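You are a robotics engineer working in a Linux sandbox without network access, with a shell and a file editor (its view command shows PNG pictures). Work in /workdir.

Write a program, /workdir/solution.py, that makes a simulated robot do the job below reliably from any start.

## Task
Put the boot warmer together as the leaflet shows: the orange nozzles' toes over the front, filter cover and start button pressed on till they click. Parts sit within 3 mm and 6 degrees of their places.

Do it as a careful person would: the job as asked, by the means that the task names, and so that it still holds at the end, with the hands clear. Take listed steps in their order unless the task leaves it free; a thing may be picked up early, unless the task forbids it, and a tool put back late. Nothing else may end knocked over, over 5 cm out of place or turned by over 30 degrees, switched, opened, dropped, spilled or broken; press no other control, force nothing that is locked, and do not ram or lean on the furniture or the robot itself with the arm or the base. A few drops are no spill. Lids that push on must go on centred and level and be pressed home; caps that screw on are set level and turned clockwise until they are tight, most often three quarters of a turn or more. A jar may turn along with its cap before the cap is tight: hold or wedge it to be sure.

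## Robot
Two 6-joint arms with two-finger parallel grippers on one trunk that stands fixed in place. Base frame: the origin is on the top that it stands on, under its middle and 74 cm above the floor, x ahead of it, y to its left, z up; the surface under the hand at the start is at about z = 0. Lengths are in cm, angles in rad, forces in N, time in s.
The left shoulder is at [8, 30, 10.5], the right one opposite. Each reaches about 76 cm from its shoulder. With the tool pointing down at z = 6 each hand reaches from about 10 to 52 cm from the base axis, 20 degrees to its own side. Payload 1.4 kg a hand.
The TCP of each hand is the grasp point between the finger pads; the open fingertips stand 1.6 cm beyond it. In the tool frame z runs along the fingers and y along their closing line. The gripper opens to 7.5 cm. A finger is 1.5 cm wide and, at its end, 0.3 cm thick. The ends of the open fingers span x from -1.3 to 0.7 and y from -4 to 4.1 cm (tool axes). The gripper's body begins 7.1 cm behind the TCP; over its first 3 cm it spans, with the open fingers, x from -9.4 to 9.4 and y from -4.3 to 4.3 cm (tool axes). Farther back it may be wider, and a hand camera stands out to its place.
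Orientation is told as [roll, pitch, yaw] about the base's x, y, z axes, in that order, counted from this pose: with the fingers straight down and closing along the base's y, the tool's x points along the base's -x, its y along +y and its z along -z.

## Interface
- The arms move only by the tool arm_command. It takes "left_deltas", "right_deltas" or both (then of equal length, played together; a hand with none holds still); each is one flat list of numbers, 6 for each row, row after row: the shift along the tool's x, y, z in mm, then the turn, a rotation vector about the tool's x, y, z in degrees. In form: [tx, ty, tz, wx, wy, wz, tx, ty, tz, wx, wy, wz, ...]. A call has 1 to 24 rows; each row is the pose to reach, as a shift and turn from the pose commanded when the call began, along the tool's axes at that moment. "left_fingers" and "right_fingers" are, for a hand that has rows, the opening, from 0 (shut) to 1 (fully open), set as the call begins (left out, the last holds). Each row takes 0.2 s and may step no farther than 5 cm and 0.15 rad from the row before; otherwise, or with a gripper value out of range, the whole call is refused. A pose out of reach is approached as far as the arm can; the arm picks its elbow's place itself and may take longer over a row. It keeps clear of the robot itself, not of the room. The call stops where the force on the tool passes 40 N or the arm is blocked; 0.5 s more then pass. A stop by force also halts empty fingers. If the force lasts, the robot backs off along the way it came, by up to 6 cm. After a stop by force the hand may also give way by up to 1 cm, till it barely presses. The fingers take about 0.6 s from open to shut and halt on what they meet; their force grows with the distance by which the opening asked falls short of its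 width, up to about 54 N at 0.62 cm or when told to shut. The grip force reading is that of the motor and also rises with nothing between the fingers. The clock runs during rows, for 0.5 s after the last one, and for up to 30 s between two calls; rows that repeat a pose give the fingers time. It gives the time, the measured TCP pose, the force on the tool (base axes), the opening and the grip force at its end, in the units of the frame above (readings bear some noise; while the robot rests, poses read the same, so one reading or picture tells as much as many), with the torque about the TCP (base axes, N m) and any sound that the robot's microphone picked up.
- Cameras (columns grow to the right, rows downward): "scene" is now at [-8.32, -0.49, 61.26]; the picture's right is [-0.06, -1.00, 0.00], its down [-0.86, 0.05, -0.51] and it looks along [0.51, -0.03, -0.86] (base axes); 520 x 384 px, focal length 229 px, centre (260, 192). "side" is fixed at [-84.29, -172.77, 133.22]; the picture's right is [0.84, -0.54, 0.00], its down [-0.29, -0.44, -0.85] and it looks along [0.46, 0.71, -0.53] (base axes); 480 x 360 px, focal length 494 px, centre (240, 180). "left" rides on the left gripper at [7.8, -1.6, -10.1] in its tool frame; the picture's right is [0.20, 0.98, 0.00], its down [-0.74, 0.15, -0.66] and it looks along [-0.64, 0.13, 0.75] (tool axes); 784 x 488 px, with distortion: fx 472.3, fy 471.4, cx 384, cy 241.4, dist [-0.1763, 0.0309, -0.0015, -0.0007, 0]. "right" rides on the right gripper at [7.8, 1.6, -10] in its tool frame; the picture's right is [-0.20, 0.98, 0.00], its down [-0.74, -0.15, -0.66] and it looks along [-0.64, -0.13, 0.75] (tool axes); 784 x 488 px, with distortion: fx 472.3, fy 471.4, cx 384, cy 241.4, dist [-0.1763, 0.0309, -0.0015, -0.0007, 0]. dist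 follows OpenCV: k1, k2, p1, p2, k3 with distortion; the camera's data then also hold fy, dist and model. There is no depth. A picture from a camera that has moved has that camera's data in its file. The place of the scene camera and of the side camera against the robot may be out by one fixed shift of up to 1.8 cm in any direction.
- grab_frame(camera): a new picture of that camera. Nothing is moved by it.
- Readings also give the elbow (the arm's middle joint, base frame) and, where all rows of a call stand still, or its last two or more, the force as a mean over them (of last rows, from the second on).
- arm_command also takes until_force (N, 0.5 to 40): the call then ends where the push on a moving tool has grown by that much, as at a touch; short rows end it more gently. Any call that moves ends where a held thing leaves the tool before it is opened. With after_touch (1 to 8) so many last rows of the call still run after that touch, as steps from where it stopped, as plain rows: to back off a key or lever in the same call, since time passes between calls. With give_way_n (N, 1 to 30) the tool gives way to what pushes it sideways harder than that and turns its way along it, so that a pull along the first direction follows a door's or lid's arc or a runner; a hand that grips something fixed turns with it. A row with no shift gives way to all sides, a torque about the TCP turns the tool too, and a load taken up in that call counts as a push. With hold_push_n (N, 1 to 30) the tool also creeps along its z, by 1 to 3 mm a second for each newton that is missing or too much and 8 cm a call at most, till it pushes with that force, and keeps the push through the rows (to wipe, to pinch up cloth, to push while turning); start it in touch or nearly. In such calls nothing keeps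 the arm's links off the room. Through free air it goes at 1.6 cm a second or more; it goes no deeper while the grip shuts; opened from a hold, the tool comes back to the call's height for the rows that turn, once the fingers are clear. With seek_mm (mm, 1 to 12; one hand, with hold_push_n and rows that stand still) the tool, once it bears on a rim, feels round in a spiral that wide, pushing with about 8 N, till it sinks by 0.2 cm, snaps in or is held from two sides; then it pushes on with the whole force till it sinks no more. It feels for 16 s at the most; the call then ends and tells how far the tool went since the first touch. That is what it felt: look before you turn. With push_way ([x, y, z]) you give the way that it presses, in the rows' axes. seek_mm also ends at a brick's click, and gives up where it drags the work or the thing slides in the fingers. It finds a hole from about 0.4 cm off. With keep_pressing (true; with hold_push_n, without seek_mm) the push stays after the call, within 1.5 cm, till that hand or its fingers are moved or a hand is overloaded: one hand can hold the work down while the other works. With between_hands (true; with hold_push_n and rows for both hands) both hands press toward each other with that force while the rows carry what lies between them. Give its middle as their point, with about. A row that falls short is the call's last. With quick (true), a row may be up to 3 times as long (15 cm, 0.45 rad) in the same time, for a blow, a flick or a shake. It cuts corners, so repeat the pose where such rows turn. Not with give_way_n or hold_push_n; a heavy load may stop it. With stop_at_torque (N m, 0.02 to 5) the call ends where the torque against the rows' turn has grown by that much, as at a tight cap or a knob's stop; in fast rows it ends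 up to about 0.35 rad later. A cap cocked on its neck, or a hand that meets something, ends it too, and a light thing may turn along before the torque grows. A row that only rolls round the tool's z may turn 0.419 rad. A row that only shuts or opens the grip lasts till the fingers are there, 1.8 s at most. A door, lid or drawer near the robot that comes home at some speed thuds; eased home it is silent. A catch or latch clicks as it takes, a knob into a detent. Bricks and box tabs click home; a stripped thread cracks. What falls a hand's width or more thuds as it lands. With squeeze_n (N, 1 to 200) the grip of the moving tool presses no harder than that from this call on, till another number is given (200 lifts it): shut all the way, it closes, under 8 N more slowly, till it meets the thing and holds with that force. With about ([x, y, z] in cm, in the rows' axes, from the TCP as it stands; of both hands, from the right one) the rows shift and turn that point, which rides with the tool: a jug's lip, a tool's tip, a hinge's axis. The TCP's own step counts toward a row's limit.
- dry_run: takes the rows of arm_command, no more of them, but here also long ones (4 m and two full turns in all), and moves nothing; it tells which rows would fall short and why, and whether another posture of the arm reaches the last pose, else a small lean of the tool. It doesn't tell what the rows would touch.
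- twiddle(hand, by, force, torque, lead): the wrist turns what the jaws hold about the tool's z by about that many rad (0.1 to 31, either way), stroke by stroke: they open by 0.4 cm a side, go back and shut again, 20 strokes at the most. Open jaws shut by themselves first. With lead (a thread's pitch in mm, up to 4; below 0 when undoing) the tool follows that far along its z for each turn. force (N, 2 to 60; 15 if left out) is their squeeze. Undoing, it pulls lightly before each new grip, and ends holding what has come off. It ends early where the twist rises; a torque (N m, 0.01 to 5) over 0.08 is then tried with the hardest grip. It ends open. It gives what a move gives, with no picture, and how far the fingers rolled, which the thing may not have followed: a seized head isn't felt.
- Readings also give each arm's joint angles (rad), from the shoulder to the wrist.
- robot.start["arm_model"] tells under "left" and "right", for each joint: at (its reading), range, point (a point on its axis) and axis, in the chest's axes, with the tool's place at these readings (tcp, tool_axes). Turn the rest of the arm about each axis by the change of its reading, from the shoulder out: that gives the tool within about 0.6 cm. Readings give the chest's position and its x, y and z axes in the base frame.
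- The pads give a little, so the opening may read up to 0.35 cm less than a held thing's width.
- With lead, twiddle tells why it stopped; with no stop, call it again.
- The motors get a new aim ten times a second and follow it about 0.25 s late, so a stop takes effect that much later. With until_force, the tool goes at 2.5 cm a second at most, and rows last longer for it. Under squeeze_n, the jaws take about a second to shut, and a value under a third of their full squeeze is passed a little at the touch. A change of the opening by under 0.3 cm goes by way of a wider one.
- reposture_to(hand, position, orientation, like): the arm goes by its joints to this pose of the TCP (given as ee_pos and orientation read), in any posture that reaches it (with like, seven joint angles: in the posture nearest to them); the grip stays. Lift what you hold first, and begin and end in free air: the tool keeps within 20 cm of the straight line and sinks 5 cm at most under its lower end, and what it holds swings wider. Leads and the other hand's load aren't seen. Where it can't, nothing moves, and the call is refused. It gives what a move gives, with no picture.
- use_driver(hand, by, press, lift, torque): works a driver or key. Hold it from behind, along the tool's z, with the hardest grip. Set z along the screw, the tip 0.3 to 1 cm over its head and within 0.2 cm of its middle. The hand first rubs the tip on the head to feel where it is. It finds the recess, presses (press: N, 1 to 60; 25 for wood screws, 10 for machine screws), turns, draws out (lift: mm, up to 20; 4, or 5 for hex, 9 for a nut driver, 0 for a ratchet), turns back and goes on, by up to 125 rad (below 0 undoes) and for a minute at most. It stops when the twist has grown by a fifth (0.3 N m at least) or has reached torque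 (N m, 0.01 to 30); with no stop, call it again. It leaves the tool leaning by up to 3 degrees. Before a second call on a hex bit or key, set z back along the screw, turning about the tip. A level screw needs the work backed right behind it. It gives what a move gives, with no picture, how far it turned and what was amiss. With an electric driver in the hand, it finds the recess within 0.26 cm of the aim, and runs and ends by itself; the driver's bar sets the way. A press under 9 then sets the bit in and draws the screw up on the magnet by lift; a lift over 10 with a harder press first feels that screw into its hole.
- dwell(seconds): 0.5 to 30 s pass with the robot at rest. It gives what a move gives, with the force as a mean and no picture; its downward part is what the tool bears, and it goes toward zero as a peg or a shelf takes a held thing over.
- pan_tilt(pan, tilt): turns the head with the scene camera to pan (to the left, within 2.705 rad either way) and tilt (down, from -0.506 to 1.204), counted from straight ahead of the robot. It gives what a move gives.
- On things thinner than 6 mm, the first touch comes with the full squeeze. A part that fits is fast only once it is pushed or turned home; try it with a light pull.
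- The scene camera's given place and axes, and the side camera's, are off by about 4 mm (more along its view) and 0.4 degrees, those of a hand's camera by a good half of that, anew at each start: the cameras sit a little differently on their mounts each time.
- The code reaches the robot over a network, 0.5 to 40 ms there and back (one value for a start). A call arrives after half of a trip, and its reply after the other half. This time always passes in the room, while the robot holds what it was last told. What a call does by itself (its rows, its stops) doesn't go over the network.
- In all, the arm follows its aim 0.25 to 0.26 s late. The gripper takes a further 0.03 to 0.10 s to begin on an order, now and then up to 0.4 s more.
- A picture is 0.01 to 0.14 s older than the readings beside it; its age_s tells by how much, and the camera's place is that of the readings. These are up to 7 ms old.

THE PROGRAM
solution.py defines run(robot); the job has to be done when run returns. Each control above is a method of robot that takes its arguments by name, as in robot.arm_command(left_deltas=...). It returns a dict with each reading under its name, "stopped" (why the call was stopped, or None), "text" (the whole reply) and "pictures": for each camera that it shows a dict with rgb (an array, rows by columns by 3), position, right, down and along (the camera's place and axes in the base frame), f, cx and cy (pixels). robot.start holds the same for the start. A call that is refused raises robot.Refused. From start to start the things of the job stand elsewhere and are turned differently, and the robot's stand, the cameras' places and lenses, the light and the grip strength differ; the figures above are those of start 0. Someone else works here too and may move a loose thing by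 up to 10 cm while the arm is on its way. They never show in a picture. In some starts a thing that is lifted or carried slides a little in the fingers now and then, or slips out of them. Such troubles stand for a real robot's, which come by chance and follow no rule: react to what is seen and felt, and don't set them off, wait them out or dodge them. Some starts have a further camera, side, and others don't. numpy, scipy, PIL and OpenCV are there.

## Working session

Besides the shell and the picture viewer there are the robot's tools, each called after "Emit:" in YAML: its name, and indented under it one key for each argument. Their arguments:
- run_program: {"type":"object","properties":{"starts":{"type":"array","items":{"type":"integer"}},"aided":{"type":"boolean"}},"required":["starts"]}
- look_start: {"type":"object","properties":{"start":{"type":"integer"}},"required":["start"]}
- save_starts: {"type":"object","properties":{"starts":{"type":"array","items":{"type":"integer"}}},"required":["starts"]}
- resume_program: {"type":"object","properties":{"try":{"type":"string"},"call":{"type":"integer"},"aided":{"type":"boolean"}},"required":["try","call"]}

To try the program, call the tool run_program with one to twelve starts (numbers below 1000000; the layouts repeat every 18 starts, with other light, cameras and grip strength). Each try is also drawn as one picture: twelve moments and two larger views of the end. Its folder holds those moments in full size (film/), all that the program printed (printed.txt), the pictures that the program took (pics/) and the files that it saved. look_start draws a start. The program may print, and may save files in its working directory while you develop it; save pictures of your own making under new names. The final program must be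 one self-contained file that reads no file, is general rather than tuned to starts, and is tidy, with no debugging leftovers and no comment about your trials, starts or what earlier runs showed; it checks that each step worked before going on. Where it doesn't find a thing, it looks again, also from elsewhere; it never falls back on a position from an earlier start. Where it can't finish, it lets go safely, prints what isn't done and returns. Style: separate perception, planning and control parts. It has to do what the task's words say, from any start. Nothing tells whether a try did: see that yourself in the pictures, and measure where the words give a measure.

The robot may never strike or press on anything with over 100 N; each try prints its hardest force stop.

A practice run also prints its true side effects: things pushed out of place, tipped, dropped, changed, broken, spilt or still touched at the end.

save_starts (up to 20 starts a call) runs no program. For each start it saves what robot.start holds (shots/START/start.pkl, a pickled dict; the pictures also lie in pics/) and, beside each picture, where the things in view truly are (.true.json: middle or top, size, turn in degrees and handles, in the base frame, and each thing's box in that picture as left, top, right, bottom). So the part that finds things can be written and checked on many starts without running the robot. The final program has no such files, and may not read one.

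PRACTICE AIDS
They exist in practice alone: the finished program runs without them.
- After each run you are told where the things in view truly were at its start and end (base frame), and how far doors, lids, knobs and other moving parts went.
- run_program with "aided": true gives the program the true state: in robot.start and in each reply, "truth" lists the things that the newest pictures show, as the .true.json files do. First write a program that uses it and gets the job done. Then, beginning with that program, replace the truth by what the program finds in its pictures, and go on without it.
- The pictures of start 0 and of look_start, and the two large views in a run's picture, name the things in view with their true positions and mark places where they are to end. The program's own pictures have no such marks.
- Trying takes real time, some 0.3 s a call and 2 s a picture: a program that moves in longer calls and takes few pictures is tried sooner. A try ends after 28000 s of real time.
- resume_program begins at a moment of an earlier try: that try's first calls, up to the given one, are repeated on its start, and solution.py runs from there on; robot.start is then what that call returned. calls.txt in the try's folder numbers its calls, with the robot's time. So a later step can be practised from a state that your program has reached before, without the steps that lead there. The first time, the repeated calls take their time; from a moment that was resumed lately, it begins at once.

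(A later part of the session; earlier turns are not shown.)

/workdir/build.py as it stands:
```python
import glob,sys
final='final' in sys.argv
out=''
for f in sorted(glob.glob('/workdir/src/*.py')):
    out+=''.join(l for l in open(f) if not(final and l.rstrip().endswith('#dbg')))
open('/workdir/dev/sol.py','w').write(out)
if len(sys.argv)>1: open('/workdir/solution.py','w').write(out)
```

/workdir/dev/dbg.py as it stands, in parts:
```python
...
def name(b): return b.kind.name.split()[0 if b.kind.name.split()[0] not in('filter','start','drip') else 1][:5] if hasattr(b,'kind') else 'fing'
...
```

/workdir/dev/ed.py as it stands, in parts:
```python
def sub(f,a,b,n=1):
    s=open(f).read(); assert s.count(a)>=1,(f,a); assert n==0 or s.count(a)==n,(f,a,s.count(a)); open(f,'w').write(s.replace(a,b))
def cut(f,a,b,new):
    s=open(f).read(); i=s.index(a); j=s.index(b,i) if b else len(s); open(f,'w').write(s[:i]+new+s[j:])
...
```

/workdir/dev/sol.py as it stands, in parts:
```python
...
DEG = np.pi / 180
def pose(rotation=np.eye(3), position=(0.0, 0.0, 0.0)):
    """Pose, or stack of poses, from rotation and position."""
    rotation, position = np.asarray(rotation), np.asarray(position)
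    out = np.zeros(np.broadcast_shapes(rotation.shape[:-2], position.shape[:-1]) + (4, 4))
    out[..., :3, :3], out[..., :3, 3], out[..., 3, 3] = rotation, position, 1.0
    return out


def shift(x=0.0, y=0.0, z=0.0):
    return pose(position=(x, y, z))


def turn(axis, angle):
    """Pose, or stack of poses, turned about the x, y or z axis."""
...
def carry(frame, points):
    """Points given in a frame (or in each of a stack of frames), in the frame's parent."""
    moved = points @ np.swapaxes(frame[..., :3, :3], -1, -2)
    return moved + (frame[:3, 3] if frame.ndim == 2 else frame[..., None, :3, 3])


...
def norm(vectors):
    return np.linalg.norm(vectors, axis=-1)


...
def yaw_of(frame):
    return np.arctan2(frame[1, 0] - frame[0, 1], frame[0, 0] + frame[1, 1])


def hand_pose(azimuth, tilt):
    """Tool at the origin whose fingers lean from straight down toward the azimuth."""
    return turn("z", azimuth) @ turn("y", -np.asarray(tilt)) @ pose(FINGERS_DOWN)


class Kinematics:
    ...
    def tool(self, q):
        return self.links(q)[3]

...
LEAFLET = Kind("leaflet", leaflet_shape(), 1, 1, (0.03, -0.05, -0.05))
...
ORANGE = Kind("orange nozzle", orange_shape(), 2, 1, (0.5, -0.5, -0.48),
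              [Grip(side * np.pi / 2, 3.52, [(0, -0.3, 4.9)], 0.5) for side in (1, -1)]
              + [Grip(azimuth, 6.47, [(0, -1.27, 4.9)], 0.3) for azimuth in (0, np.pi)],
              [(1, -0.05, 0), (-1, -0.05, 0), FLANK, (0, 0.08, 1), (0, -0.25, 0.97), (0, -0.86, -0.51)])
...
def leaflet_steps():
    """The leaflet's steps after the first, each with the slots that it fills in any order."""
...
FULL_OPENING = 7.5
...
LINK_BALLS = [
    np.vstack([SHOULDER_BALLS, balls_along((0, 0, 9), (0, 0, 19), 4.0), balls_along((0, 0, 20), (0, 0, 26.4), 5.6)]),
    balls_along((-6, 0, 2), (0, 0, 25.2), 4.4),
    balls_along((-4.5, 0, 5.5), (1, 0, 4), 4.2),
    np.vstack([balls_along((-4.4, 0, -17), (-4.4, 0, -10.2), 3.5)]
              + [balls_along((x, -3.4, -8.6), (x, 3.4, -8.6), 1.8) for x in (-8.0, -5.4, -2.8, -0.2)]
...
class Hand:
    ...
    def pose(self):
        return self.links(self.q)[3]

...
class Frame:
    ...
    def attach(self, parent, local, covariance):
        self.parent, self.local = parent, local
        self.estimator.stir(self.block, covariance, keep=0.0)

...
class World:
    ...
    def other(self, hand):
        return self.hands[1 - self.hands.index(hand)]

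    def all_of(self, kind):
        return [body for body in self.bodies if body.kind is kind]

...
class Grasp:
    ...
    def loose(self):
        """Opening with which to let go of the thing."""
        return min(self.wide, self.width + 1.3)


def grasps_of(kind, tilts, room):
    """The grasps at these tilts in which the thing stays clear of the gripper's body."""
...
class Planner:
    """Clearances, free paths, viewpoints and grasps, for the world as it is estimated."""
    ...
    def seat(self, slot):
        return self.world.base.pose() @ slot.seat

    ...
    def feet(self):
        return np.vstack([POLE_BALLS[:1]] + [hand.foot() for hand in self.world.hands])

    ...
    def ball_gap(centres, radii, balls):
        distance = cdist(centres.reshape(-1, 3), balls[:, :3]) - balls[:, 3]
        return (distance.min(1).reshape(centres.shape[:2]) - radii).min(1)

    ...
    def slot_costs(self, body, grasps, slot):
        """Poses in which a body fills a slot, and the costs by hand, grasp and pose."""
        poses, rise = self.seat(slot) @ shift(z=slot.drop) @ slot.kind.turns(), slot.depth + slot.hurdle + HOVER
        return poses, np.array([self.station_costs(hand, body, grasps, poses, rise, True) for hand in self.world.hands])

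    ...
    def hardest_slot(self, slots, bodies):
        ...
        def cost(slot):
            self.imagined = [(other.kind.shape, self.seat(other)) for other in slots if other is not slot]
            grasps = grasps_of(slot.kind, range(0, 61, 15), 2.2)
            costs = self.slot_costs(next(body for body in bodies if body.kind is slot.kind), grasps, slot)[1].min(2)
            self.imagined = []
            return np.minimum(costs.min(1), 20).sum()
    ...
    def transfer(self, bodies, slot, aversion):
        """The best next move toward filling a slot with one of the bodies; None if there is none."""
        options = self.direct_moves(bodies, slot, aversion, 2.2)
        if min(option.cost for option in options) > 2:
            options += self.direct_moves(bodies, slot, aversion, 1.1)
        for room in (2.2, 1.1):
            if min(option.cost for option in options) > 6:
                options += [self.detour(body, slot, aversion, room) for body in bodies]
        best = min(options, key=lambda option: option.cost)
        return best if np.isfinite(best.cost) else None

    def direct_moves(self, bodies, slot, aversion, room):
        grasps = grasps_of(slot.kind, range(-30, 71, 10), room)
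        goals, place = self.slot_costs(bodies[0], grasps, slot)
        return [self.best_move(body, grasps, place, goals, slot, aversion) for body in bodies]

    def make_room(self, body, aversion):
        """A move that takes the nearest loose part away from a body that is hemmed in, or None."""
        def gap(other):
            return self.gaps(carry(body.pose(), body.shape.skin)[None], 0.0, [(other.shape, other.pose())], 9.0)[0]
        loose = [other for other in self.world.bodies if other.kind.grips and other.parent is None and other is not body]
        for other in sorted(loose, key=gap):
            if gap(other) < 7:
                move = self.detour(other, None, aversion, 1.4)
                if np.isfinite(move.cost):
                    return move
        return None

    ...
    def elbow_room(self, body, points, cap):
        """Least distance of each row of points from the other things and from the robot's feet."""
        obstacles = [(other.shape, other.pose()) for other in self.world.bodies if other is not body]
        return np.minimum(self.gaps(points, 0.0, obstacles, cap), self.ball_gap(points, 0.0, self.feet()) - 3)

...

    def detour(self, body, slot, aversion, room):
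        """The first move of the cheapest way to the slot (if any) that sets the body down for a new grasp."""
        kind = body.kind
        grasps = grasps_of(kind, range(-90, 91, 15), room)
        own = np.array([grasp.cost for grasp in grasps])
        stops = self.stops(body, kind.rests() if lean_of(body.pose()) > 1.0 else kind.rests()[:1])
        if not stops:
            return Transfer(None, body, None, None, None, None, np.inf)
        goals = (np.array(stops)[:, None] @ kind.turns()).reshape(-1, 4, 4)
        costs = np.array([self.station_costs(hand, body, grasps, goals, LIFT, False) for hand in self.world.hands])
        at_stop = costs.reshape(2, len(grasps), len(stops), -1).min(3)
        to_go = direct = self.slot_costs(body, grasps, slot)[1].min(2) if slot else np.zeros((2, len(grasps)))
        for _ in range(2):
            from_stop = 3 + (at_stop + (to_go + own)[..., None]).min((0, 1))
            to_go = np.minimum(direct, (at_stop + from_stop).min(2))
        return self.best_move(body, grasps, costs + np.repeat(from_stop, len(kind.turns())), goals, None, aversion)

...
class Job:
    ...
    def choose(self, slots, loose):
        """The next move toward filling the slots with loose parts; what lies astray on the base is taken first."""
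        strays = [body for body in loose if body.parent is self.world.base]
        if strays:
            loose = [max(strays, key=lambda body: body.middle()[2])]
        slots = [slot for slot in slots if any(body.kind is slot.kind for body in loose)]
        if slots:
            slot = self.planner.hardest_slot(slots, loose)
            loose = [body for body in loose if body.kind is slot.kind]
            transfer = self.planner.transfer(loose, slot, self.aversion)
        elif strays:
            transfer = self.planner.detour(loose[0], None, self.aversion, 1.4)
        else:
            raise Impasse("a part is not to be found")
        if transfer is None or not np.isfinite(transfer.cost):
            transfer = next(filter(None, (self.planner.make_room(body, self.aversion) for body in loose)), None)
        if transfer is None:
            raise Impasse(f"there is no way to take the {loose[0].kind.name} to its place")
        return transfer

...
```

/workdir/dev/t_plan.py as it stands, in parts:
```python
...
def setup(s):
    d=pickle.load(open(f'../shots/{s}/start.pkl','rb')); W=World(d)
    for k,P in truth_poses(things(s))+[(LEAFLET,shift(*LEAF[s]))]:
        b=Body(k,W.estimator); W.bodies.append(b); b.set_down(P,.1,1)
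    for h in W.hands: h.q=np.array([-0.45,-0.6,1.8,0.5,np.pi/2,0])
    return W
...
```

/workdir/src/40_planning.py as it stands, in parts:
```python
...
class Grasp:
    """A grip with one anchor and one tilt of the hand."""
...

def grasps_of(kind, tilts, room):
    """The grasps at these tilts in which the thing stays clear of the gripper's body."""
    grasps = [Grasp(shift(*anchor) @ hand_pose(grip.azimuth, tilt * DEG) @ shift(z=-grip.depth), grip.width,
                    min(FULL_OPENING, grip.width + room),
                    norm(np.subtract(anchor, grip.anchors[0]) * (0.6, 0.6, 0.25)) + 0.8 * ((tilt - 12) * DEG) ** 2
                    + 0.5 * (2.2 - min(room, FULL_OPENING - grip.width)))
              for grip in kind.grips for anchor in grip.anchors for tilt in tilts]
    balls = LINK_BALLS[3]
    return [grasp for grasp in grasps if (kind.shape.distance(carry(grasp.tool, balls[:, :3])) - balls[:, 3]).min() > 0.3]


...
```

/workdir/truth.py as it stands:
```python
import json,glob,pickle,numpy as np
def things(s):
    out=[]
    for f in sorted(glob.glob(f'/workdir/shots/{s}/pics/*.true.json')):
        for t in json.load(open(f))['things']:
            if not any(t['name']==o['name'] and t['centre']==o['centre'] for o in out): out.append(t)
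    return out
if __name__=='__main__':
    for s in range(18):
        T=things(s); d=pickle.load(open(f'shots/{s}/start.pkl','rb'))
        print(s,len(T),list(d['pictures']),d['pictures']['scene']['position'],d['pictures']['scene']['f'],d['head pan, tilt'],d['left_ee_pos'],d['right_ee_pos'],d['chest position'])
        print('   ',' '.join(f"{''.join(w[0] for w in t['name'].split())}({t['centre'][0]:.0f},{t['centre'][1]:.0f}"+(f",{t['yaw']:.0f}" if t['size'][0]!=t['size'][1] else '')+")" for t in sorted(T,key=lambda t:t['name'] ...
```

```bash
cd /workdir/dev && cat > t_p8.py <<'EOF'
from t_plan import *
s=int(sys.argv[1])
W=setup(s); PL=Planner(W)
B=W.base; print('base',np.round(B.pose()[:3,3],1),np.degrees(yaw_of(B.pose())))
steps=leaflet_steps()
for step in steps[:-1]:
    for sl in step:
        b=next(b for b in W.bodies if b.kind is sl.kind and b.parent is None)
        b.attach(B,sl.seat,np.eye(6))
for b in W.all_of(ORANGE): print(np.round(b.pose()[:3,3],1),np.degrees(yaw_of(b.pose())))
for sl in steps[-1]:
    print('slot',np.round(PL.seat(sl)[:3,3],1))
    for room in (2.2,1.1):
        grasps=grasps_of(ORANGE,range(-90,91,10),room)
        poses,c=PL.slot_costs(W.all_of(ORANGE)[0],grasps,sl)
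        for h in range(2):
            print(room,W.hands[h].name,[(round(g.width,1),int(np.degrees(np.arctan2(g.tool[1,2],g.tool[0,2]))),int(np.degrees(np.arccos(-g.tool[2,2]))),round(float(x),1)) for g,x in zip(grasps,c[h].min(1)) if np.isfinite(x)])
    for b in W.all_of(ORANGE):
        T=PL.detour(b,sl,lambda *a:0,2.2); print('detour',T.cost, T.hand and T.hand.name)
EOF
python3 t_p8.py 8
```

```text
base [27.8  5.1  0. ] 97.0
[35.  35.6  0. ] -88.0
[ 46.7 -15.3   0. ] -66.0
slot [24.9 -6.1 19.4]
2.2 left [(6.5, 180, 40, 0.1), (6.5, 180, 50, 0.1)]
2.2 right []
1.1 left [(6.5, 180, 40, 0.1), (6.5, 180, 50, 0.1)]
1.1 right []
detour 4.182227577314909 left
detour 7.173446158635208 right
slot [22.3 15.3 19.4]
2.2 left []
2.2 right [(6.5, 0, 50, 0.3)]
1.1 left []
1.1 right [(6.5, 0, 50, 0.3)]
detour inf left
detour inf left
```

View /workdir/shots/8/pics/000_scene.png

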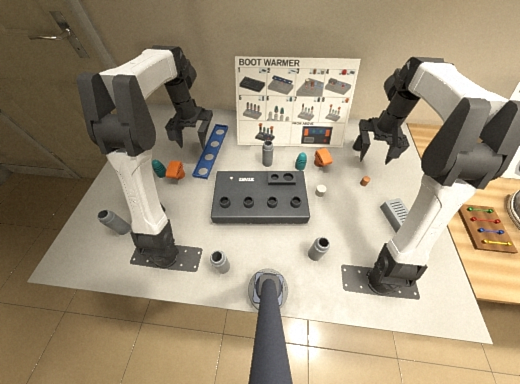

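```bash
cd /workdir/dev && cat > t_p9.py <<'EOF'
from t_plan import *
out=[]
for s in range(18):
    W=setup(s); B=W.base; out.append((*np.round(B.pose()[:2,3],0),round(np.degrees(yaw_of(B.pose())))))
print(' '.join('(%d,%d,%d)'%o for o in out))
print([np.round(h.kinematics.origin,1) for h in W.hands], np.round(W.hands[0].kinematics.low,2),np.round(W.hands[0].kinematics.high,2))
for s in range(18):
    W=setup(s); PL=Planner(W); B=W.base
    steps=leaflet_steps()
    for step in steps[:-1]:
        for sl in step:
            b=next(b for b in W.bodies if b.kind is sl.kind and b.parent is None)
            b.attach(B,sl.seat,np.eye(6))
    txt=''
    for sl in steps[-1]:
        grasps=grasps_of(ORANGE,range(-90,91,5),1.1)
        poses,c=PL.slot_costs(W.all_of(ORANGE)[0],grasps,sl)
        txt+=' | '
        for h in range(2):
            d={}
            for g,x in zip(grasps,c[h].min(1)):
                if np.isfinite(x): d.setdefault((round(g.width,1),int(round(np.degrees(np.arctan2(g.tool[1,2],g.tool[0,2]))))),[]).append(int(round(np.degrees(np.arccos(-g.tool[2,2])))))
            txt+=' '.join(f"{W.hands[h].name[0]}{k[0]}@{k[1]}:{min(v)}-{max(v)}" for k,v in d.items())+' '
    print(s,txt)
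EOF
python3 t_p9.py; sed -n 95,160p ../src/10_geometry.py
```

```text
(32,-10,-169) (34,18,167) (16,1,-85) (26,3,157) (40,7,-91) (28,-21,7) (19,4,80) (36,6,-90) (28,5,97) (34,-10,-91) (31,13,30) (34,-3,-89) (35,16,-91) (31,-4,-90) (23,-7,167) (35,-14,-89) (39,-23,-86) (29,-15,176)
[array([ 6. , 30. , 10.5]), array([  6. , -30. ,  10.5])] [-2.58 -1.54  0.03 -1.54  0.03 -2.06] [3.02 2.06 3.05 1.54 3.11 2.06]
0  | l3.5@90:65-90 r6.5@180:40-60  | l3.5@90:45-90  
1  | l6.5@180:35-55 r3.5@-90:65-90  |  r3.5@-90:50-90 
2  |  r6.5@180:40-55  | l6.5@0:35-55  
3  | l6.5@180:40-55 r3.5@-90:40-90  |  r3.5@-90:35-80 
4  | l3.5@90:35-90 r3.5@90:85-90  | l3.5@90:60-90 r3.5@90:50-90 r6.5@180:60-85 
5  | l3.5@-90:45-90   | l3.5@-90:60-90 r6.5@0:35-55 
6  | l6.5@180:35-55 r6.5@0:35-60  |  r6.5@0:45-55 
7  | l3.5@90:35-90 r3.5@90:80-90  | l3.5@90:60-90 l6.5@0:55-55 r3.5@90:45-90 r6.5@180:60-80 
8  | l6.5@180:40-55 r3.5@-90:65-65  |  r6.5@0:50-55 
9  | l3.5@90:45-90 l6.5@0:55-90 r3.5@90:50-90 r6.5@180:50-55  | l3.5@90:85-90 r3.5@90:35-80 
10  | l3.5@-90:40-55 r3.5@90:55-90 r6.5@0:45-90  | l3.5@-90:55-80 l6.5@0:50-55  
11  | l3.5@90:45-90 l6.5@0:55-80 r3.5@90:60-90 r6.5@180:55-60  | l3.5@90:75-90 r3.5@90:40-90 
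12  | l3.5@90:35-70   | l3.5@90:45-90 l6.5@0:55-60 r3.5@90:60-90 r6.5@180:55-90 
13  | l3.5@90:45-90 l6.5@0:60-80 r3.5@90:60-90 r6.5@180:50-55  | l3.5@90:80-90 r3.5@90:40-90 
14  | l3.5@90:60-90 r3.5@-90:55-80  | l3.5@90:35-90 r3.5@-90:40-55 
15  | l3.5@90:55-90 l6.5@0:50-90 r3.5@90:45-90 r6.5@180:55-55  |  r3.5@90:35-75 
16  | l3.5@90:75-90 l6.5@0:65-90 r3.5@90:40-90  |  r3.5@90:35-90 
17  | l3.5@90:75-90 r6.5@180:35-55  | l3.5@90:50-90  


def hand_pose(azimuth, tilt):
    """Tool at the origin whose fingers lean from straight down toward the azimuth."""
    return turn("z", azimuth) @ turn("y", -np.asarray(tilt)) @ pose(FINGERS_DOWN)


class Kinematics:
    """One arm as its motors read it: pan, shoulder, elbow, wrist pitch, wrist yaw, roll."""

    SHOULDER_OUT, UPPER_ARM, FOREARM, WRIST, HAND, TCP_OFFSET = 2.0, 26.40, 25.22, 7.39, 16.63, 4.40
    ELBOW_ZERO = -0.2402
    JOINTS = [0, 1, 3, 4, 5, 6]

    def __init__(self, model, chest):
        self.origin = np.array([*model["point"][0][:2], model["point"][1][2]]) + chest
        self.sense = np.sign(model["axis"][0][2])
        self.low, self.high = np.array(model["range"])[self.JOINTS].T

    def links(self, q):
        """Frames of the upper arm, forearm, wrist link and tool; z runs along each link."""
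        pan = pose(position=self.origin) @ turn("z", self.sense * q[..., 0])
        upper = pan @ shift(x=self.SHOULDER_OUT) @ turn("y", q[..., 1])
        fore = upper @ shift(z=self.UPPER_ARM) @ turn("y", q[..., 2] + self.ELBOW_ZERO)
        wrist = fore @ shift(z=self.FOREARM) @ turn("y", q[..., 3] - self.ELBOW_ZERO)
        tool = (wrist @ shift(z=self.WRIST) @ turn("x", self.sense * (q[..., 4] - np.pi / 2))
                @ turn("z", self.sense * q[..., 5]) @ shift(self.TCP_OFFSET, 0, self.HAND))
        return upper, fore, wrist, tool

    def tool(self, q):
        return self.links(q)[3]

    def joints(self, tool):
        """Joint angles for tool poses, elbow up; NaN where the arm is too short."""
        axes = tool[..., :3, :3]
        wrist = tool[..., :3, 3] - axes @ [self.TCP_OFFSET, 0, self.HAND] - self.origin
        pan = np.arctan2(wrist[..., 1], wrist[..., 0])
        local = turn("z", -pan)[..., :3, :3] @ axes
        side = -np.arcsin(np.clip(local[..., 1, 2], -1, 1))
        pitch = np.arctan2(local[..., 0, 2], local[..., 2, 2]) % (2 * np.pi)
        roll = np.arctan2(local[..., 1, 0], local[..., 1, 1])
        out = norm(wrist[..., :2]) - self.SHOULDER_OUT - self.WRIST * np.sin(pitch)
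        rise = wrist[..., 2] - self.WRIST * np.cos(pitch)
        a, b = self.UPPER_ARM, self.FOREARM
        cos_bend = (out ** 2 + rise ** 2 - a * a - b * b) / (2 * a * b)
        bend = np.arccos(np.where(np.abs(cos_bend) < 1, cos_bend, np.nan))
        shoulder = np.arctan2(out, rise) - np.arctan2(b * np.sin(bend), a + b * np.cos(bend))
        elbow = bend - self.ELBOW_ZERO
        return np.stack([self.sense * pan, shoulder, elbow, pitch - shoulder - elbow,
                         np.pi / 2 + self.sense * side, self.sense * roll], -1)

    def slack(self, q):
        """How far joint angles are from any limit and from a stretched elbow."""
        margin = np.minimum(q - self.low, self.high - q).min(-1)
        return np.nan_to_num(np.minimum(margin, q[..., 2] + self.ELBOW_ZERO - 0.25), nan=-1.0)

    def gravity_torque(self, q):
        """Approximate torque of the arm's weight on each joint, in N m."""
        upper = q[..., 1]
        fore = upper + q[..., 2] + self.ELBOW_ZERO
        pitch = upper + q[..., 2] + q[..., 3]
        side = q[..., 4] - np.pi / 2
        wrist = (0.82 + 0.43 * np.cos(side)) * np.sin(pitch)
        elbow = wrist + 4.6 * np.sin(fore)
        return np.stack([0 * side, elbow + 7.6 * np.sin(upper), elbow, wrist,
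                         0.43 * np.sin(side) * np.cos(pitch), 0 * side], -1)
```

```bash
cd /workdir && sed -n '/^def orange_shape/,/^def button_shape/p' src/20_models.py; sed -n '/^class Shape/,/def outline/p' src/20_models.py | grep -n "def \|skin" ; sed -n '/    def distance/,/^$/p' src/20_models.py; ls v | head -50 | tr '\n' ' '
```

```text
def orange_shape():
    """The boot nozzle; its toe points along -y."""
    side = [(1.97, 2.87), (1.93, 5.55), (1.39, 6.13), (-1.23, 6.32), (-4.46, 5.48), (-4.52, 4.25), (-1.98, 2.87)]
    head = np.array([(x, y, z) for y, z in side for x in (-1.76, 1.76)])
    return Shape([turned_piece([(1.985, 0), (1.985, 2.9)]), Piece(head)], [mouth(SOCKET)])


def button_shape():
4:    def __init__(self, pieces, marks=(), gap=0.3):
29:        self.skin = thin_out(self.points, max(0.7, self.radius / 4))
32:    def outline(self, eye, finest):
    def distance(self, points):
        """Signed distance of points from the pieces; if anything, it is told too short."""
        nearest = np.full(points.shape[:-1], np.inf)
        for piece, planes, centre, half in zip(self.pieces, self.planes, self.centres, self.halves):
            offset = np.abs(points - centre)
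            beyond = offset - half
            if piece.is_round:
                beyond = np.stack([norm(offset[..., :2]) - half[0], beyond[..., 2]], -1)
            distance = norm(np.maximum(beyond, 0)) + np.minimum(beyond.max(-1), 0)
            if len(planes) < 12:
                distance = np.maximum(distance, (points @ planes[:, :3].T + planes[:, 3]).max(-1))
            nearest = np.minimum(nearest, distance)
        return nearest

a.jpg a.png b.png c.png leaf.png m0.png m1.png m2.png 
```

```bash
cd /workdir && grep -n "TRANSFER orange" -A14 runs/013_start101/log.txt | grep "LOOK\|TRANSFER" | cut -c1-150 | head -12; ls runs/013_start101/pics | wc -l;  ls runs/013_start101/pics | tail -3
```

```text
437:TRANSFER orange nozzle right at [23.4 26.2  0. ] -> slot [ 38.2 -13.9  19.4] lean 0 tilt 50 wide 5.7 cost 0.7 real 674s
440-#344 LOOK 112 right base:0.88/0.1 pan:0.83/0.2 orang:0.89/0.8 grey:0.96/0.3 black:0.90/0.5 | err base[-0.67  0.12 -0.15]t0/0.0
442-#346 LOOK 113 right base:0.85/0.1 pan:0.95/0.1 orang:0.82/1.0 grey:0.98/0.2 black:0.96/0.1 | err base[-0.67  0.12 -0.15]t0/0.0
450-#354 LOOK 114 right orang:0.83/0.8 black:0.87/0.2 | err base[-0.65  0.11 -0.15]t0/0.0 orang[-0.63  0.08 -0.1 ]t0/0.9
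475:TRANSFER orange nozzle right at [ 27.  -33.8   0. ] -> table [19.6 -1.1  0. ] lean 0 tilt 0 wide 7.5 cost 4.4 real 722s
477-#369 LOOK 119 right base:0.80/0.1 pan:0.92/0.3 orang:0.89/1.0 cover:0.76/0.3 butto:0.89/1.0 | err base[-0.6   0.18 -0.15]t0/0.0
479-#371 LOOK 120 right base:0.84/0.1 orang:0.86/1.0 butto:0.89/1.0 | err base[-0.61  0.18 -0.15]t0/0.0
486-#378 LOOK 121 right base:0.94/0.0 pan:1.00/0.2 orang:0.89/0.9 cover:0.87/0.5 grey:0.83/0.2 butto:0.91/0.8 | err base[-0.63  0.18 -0.15]t0/0.0 oran
506:TRANSFER orange nozzle left at [19.6 -1.   0. ] -> slot [37.8  7.7 19.4] lean 0 tilt 50 wide 5.7 cost 0.6 real 764s
508-#389 LOOK 124 left base:0.89/0.2 pan:0.87/0.2 orang:0.81/0.8 cover:0.79/0.8 grey:0.94/0.5 grey:0.88/0.3 black:0.90/0.5 grey:0.98/0.3 orang:0.87/0.
510-#391 LOOK 125 left base:0.85/0.2 pan:0.75/0.1 orang:0.64/0.9 cover:0.83/0.7 grey:0.89/0.2 grey:0.88/0.1 black:0.92/0.2 grey:0.97/0.3 black:0.96/0.
517-#398 LOOK 126 left orang:0.81/0.9 | err base[-0.58  0.12 -0.16]t0/0.0 orang[-0.51  0.29  0.03]t1/0.9
270
448_left.png
451_scene.json
451_scene.png
```

```bash
cd /workdir && python3 - <<'EOF'
import cv2,numpy as np
ims=[cv2.imread(f'runs/013_start101/pics/{n}.png')[::-1,::-1] for n in ('344_right','346_right','369_right','391_left')]
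im=np.vstack([np.hstack(ims[:2]),np.hstack(ims[2:])]); cv2.imwrite('v/a.jpg',cv2.resize(im,None,fx=.7,fy=.7))
EOF
```

```text
[ WARN:0@0.006] global loadsave.cpp:275 findDecoder imread_('runs/013_start101/pics/344_right.png'): can't open/read file: check file path/integrity
Traceback (most recent call last):
  File "<stdin>", line 2, in <module>
TypeError: 'NoneType' object is not subscriptable
```

View /workdir/v/a.jpg

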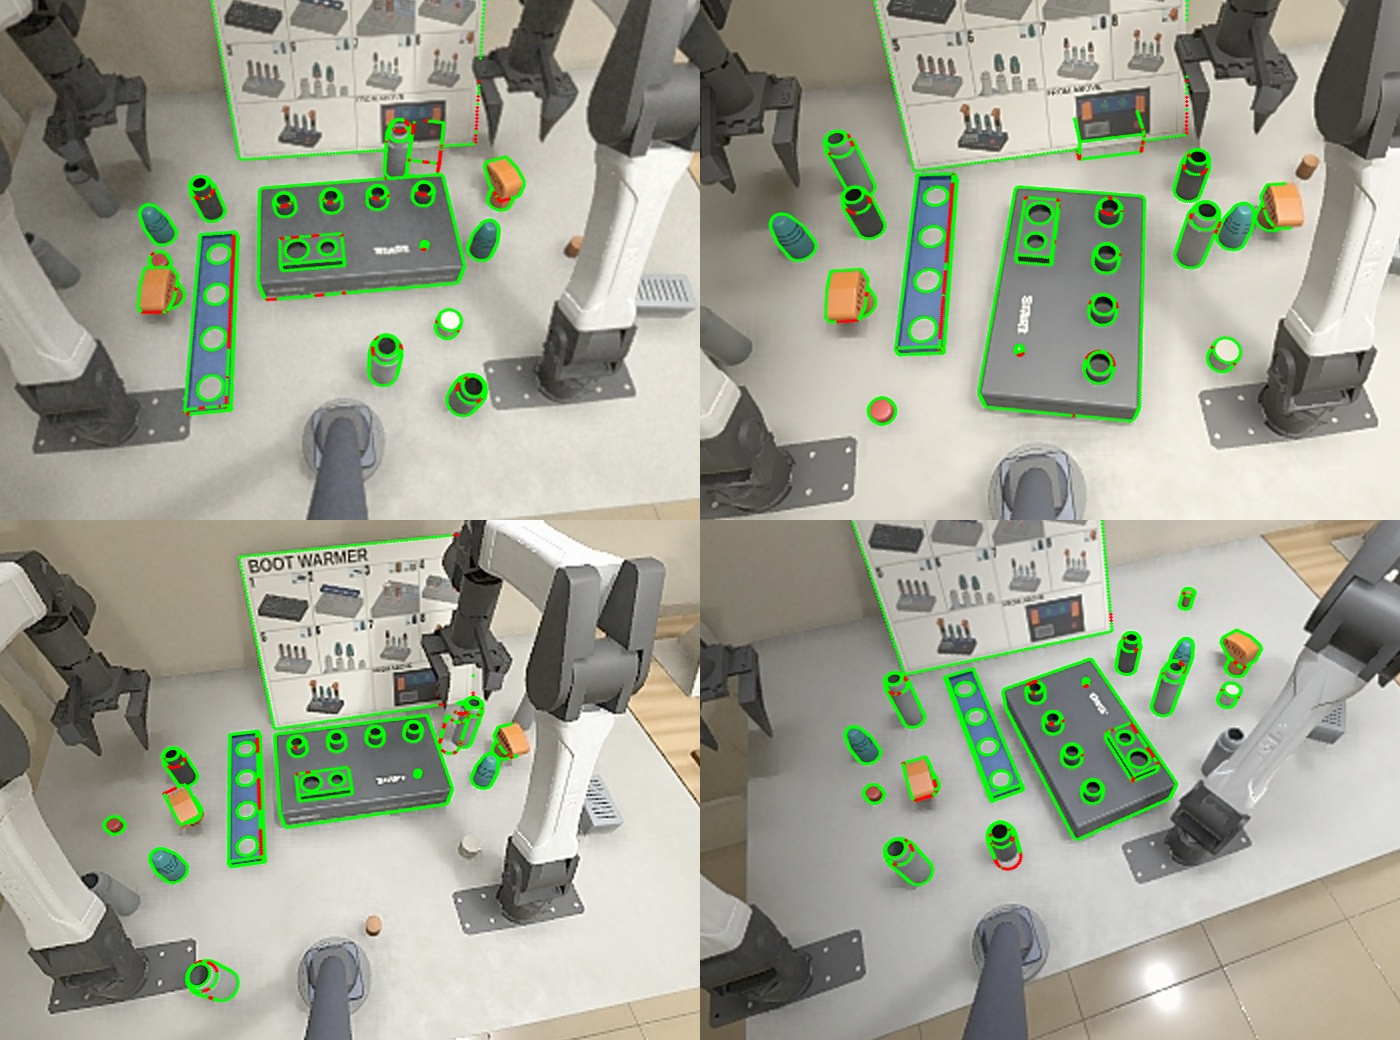

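```bash
cd /workdir && python3 - <<'EOF'
import cv2,numpy as np
ims=[cv2.imread(f'runs/013_start101/ov/{n}.jpg') for n in ('112','113','119','125')]
im=np.vstack([np.hstack(ims[:2]),np.hstack(ims[2:])]); cv2.imwrite('v/a.jpg',cv2.resize(im,None,fx=.45,fy=.45,interpolation=cv2.INTER_AREA))
EOF
```

```text
(no output)
```

View /workdir/v/a.jpg

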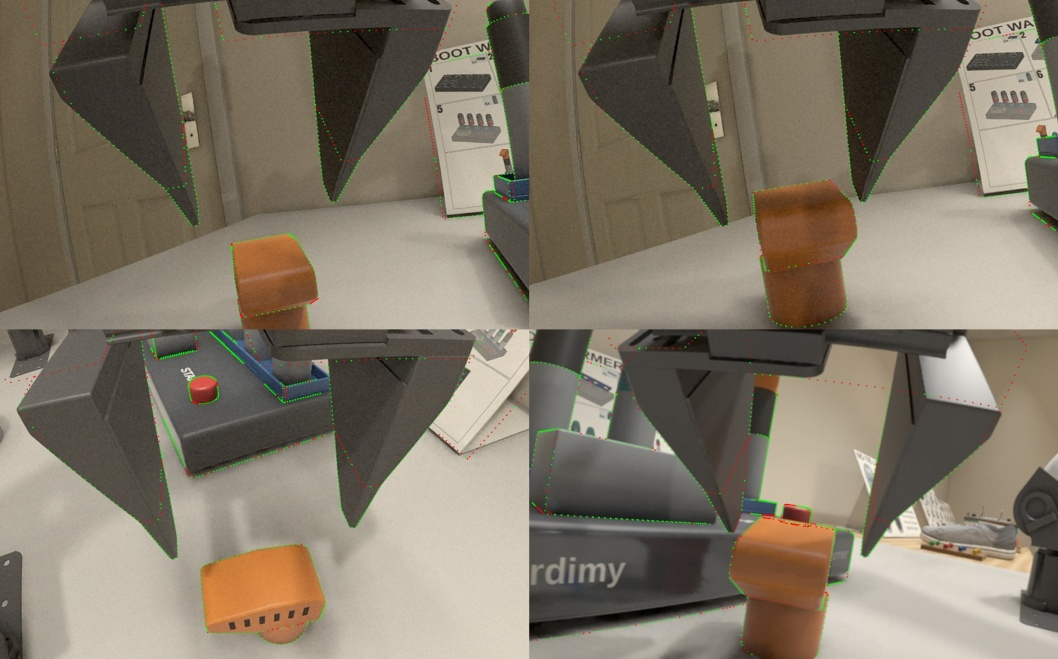

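```bash
cd /workdir/dev && cat > t_p10.py <<'EOF'
from t_plan import *
rng=np.random.default_rng(1)
W=setup(7); PL=Planner(W); B=W.base
steps=leaflet_steps()
for step in steps[:-1]:
    for sl in step:
        b=next(b for b in W.bodies if b.kind is sl.kind and b.parent is None)
        b.attach(B,sl.seat,np.eye(6))
for b in W.all_of(ORANGE): b.local=shift(200,0)
W.all_of(LEAFLET)[0].local=shift(56,0)
res=[]
G={st:grasps_of(ORANGE,range(30,61,st),1.1) for st in (15,10,5)}
for n in range(150):
    B.local=shift(rng.uniform(18,38),rng.uniform(-22,20))@turn('z',rng.uniform(-np.pi,np.pi))
    if PL.elbow_room(B,carry(B.local,B.shape.skin)[None],5)[0]<-50 or PL.ball_gap(carry(B.local,B.shape.skin)[None],0,PL.feet())[0]<1: continue
    r=[all(np.isfinite(PL.slot_costs(W.all_of(ORANGE)[0],G[st],sl)[1].min()) for sl in steps[-1]) for st in G]
    res.append(r)
    if not r[2]: print(np.round(B.local[:2,3]),round(np.degrees(yaw_of(B.local))),end='; ')
print(len(res),np.mean(res,0))
EOF
time python3 t_p10.py
```

```text
[25. 11.] -71; [ 22. -19.] 128; [37. 11.] 105; [ 28. -13.] -132; [28. 11.] -74; [22. 20.] 93; [ 24. -18.] 87; [ 35. -19.] -147; [31. 18.] -54; [32. 13.] -51; [ 31. -10.] 76; 116 [0.87068966 0.88793103 0.90517241]
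real	0m17.407s
user	0m17.548s
sys	0m0.048s
```

```bash
cd /workdir/dev && cat > t_p10.py <<'EOF'
from t_plan import *
rng=np.random.default_rng(1)
W=setup(7); PL=Planner(W); B=W.base
steps=leaflet_steps()
for step in steps[:-1]:
    for sl in step:
        b=next(b for b in W.bodies if b.kind is sl.kind and b.parent is None)
        b.attach(B,sl.seat,np.eye(6))
for b in W.all_of(ORANGE): b.local=shift(200,0)
W.all_of(LEAFLET)[0].local=shift(58,0)
res=[]; O=W.all_of(ORANGE)[0]
def ok(G,yaws=(0,)):
    return all(any(np.isfinite(PL.slot_costs(O,G,replace(sl,seat=sl.seat@turn('z',y*DEG)))[1].min()) for y in yaws) for sl in steps[-1])
G60,G65,G90=[grasps_of(ORANGE,range(30,t+1,5),1.1) for t in (60,65,90)]
for n in range(260):
    B.local=shift(rng.uniform(18,38),rng.uniform(-22,20))@turn('z',rng.uniform(-np.pi,np.pi))
    if PL.ball_gap(carry(B.local,B.shape.skin)[None],0,PL.feet())[0]<1: continue
    if ok(G60): res.append([1]*6); continue
    r=[0,ok(G65),ok(G90),ok(G60,(-3,3)),ok(G65,(-3,3))]
    import sol
    h=sol.HOVER; sol.HOVER=1.2; PL.LEAST_SLACK=0.04; r.append(ok(G60)); sol.HOVER=h; PL.LEAST_SLACK=0.07
    res.append(r); print(np.round(B.local[:2,3]),round(np.degrees(yaw_of(B.local))),np.array(r,int),end='; ')
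print(len(res),np.mean(res,0))
EOF
head -12 t_det.py; time python3 t_p10.py
```

```text
import sol,pickle,cv2,numpy as np,time,sys,dbg
from sol import *
sys.path.insert(0,'..')
from truth import things
NAME={'boot warmer base':BASE,'drip pan':PAN,'long grey tube':GREY,'short black tube':BLACK,'orange boot nozzle':ORANGE,'teal glove nozzle':TEAL,'air filter':FILTER,'cedar cartridge':CEDAR,'filter cover':COVER,'start button':BUTTON}
def truth_poses(T):
    out=[]
    for t in T:
        if t['name'] not in NAME: continue
        k=NAME[t['name']];P=shift(t['centre'][0],t['centre'][1],0)@turn('z',t['yaw']*DEG)
        if k is ORANGE: P=P@shift(y=1.3)
        out.append((k,P))
[25. 11.] -71 [0 0 1 0 0 0]; [ 22. -19.] 128 [0 0 0 0 0 0]; [37. 11.] 105 [0 0 1 1 1 0]; [ 28. -13.] -132 [0 1 1 0 1 1]; [28. 11.] -74 [0 0 1 0 0 0]; [22. 20.] 93 [0 0 0 0 0 0]; [ 24. -18.] 87 [0 0 0 0 0 0]; [ 35. -19.] -147 [0 0 1 0 0 0]; [31. 18.] -54 [0 0 1 0 0 0]; [32. 13.] -51 [0 1 1 0 1 0]; [ 31. -10.] 76 [0 0 1 0 0 0]; [32.  8.] 110 [0 1 1 1 1 1]; [27. 15.] -42 [0 1 1 1 1 1]; [ 23. -21.] 97 [0 0 0 0 0 0]; [ 37. -12.] -121 [0 0 1 1 1 0]; [ 23. -10.] 165 [0 1 1 1 1 1]; [27. 15.] 121 [0 0 1 0 1 0]; 201 [0.91542289 0.94029851 0.9800995  0.94029851 0.95522388 0.93532338]
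real	0m24.591s
user	0m24.735s
sys	0m0.040s
```

```bash
cd /workdir/dev && cat ed.py && python3 - <<'EOF'
from ed import *
cut(L,'def grasps_of(kind, tilts, room):','    balls = LINK_BALLS[3]','''def grasps_of(kind, room, step=10):
    """The grasps, at tilts that many degrees apart, in which the thing stays clear of the gripper's body."""
    grasps = [Grasp(shift(*anchor) @ hand_pose(grip.azimuth, tilt * DEG) @ shift(z=-grip.depth), grip.width,
                    min(FULL_OPENING, grip.width + room),
                    norm(np.subtract(anchor, grip.anchors[0]) * (0.6, 0.6, 0.25)) + 0.8 * ((tilt - 12) * DEG) ** 2
                    + 0.5 * (2.2 - min(room, FULL_OPENING - grip.width)))
              for grip in kind.grips for anchor in grip.anchors for tilt in range(-90, 91, step)]
''')
EOF
sed -n '/^def grasps_of/,/^@data/p' ../src/40_planning.py
```

```text
def sub(f,a,b,n=1):
    s=open(f).read(); assert s.count(a)>=1,(f,a); assert n==0 or s.count(a)==n,(f,a,s.count(a)); open(f,'w').write(s.replace(a,b))
def cut(f,a,b,new):
    s=open(f).read(); i=s.index(a); j=s.index(b,i) if b else len(s); open(f,'w').write(s[:i]+new+s[j:])
G,M,P,L,C,J=['/workdir/src/'+n+'.py' for n in('10_geometry','20_models','30_perception','40_planning','50_control','60_job')]
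def grasps_of(kind, room, step=10):
    """The grasps, at tilts that many degrees apart, in which the thing stays clear of the gripper's body."""
    grasps = [Grasp(shift(*anchor) @ hand_pose(grip.azimuth, tilt * DEG) @ shift(z=-grip.depth), grip.width,
                    min(FULL_OPENING, grip.width + room),
                    norm(np.subtract(anchor, grip.anchors[0]) * (0.6, 0.6, 0.25)) + 0.8 * ((tilt - 12) * DEG) ** 2
                    + 0.5 * (2.2 - min(room, FULL_OPENING - grip.width)))
              for grip in kind.grips for anchor in grip.anchors for tilt in range(-90, 91, step)]
    balls = LINK_BALLS[3]
    return [grasp for grasp in grasps if (kind.shape.distance(carry(grasp.tool, balls[:, :3])) - balls[:, 3]).min() > 0.3]


@dataclass
```

```bash
cd /workdir/dev && python3 - <<'EOF'
from ed import *
sub(L,"grasps = grasps_of(slot.kind, range(0, 61, 15), 2.2)","grasps = grasps_of(slot.kind, 2.2, 15)")
cut(L,"        options = self.direct_moves(bodies, slot, aversion, 2.2)","        best = min(options","""        easy, narrow = grasps_of(slot.kind, 2.2), grasps_of(slot.kind, 1.1, 5)
        options = self.direct_moves(bodies, easy, slot, aversion)
        if min(option.cost for option in options) > 2:
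            options += self.direct_moves(bodies, narrow, slot, aversion)
        for grasps in (easy, narrow):
            if min(option.cost for option in options) > 6:
                options += [self.detour(body, grasps, slot, aversion) for body in bodies]
""")
sub(L,"""    def direct_moves(self, bodies, slot, aversion, room):
        grasps = grasps_of(slot.kind, range(-30, 71, 10), room)
""","""    def direct_moves(self, bodies, grasps, slot, aversion):
""")
sub(L,"self.detour(other, None, aversion, 1.4)","self.detour(other, grasps_of(other.kind, 1.4), None, aversion)")
sub(L,"def detour(self, body, slot, aversion, room):","def detour(self, body, grasps, slot, aversion):")
sub(L,"""        grasps = grasps_of(kind, range(-90, 91, 15), room)
""","")
sub(J,"self.planner.detour(loose[0], None, self.aversion, 1.4)","self.planner.detour(loose[0], grasps_of(loose[0].kind, 1.4), None, self.aversion)")
EOF
cd .. && python3 build.py dev && cd dev && (python3 t_plan.py 8 10 & python3 t_plan.py 16 4; wait)
```

```text
16 31s(8) dri:r15/2.5 ced:r10/0.0 air:r10/0.0 sta:r40/1.3 fil:r20/0.2 gre:r20/0.0 gre:r40/0.2 gre:r60/0.8 gre:r15/2.2 tea:r30/0.2 tea:r30/0.3 bla:r30/0.2 bla:r30/0.3 ora:r40/0.6 ora>T:l10/3.7 ora:r40/0.4
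8 35s(8) dri:l10/0.2 air:r20/0.0 ced:r20/0.0 fil:r20/0.3 sta:l10/0.0 gre:l20/0.0 gre:l20/0.0 gre:r20/0.0 gre:l20/0.1 tea:l30/0.3 tea:l20/0.4 bla:l30/0.4 bla:r30/0.1 ora>T:r10/4.5 ora:r50/1.3 ora:l40/1.6
4 31s(7) dri:l5/2.8 air:l10/0.0 ced:r30/0.1 fil>T:r10/3.3 fil:l10/0.2 sta:l20/0.0 gre:l20/0.0 gre:l20/0.1 gre:r40/0.2 gre:r30/0.1 tea:l30/0.1 tea:r40/0.2 bla:l30/0.1 bla:r40/0.2 ora:l40/0.7 ora:r50/0.9
10 39s(9) dri:l0/0.6 air:r20/0.0 ced:r40/0.8 fil:r20/0.1 sta:l10/0.0 gre:l20/0.0 gre:l20/0.0 gre:l30/0.1 gre:r20/0.0 tea:l30/0.1 tea:l30/0.1 bla:l20/0.3 bla:r30/0.1 ora>T:r10/4.6 ora:l60/1.4 ora>T:l0/4.3 ora:l40/1.0
```

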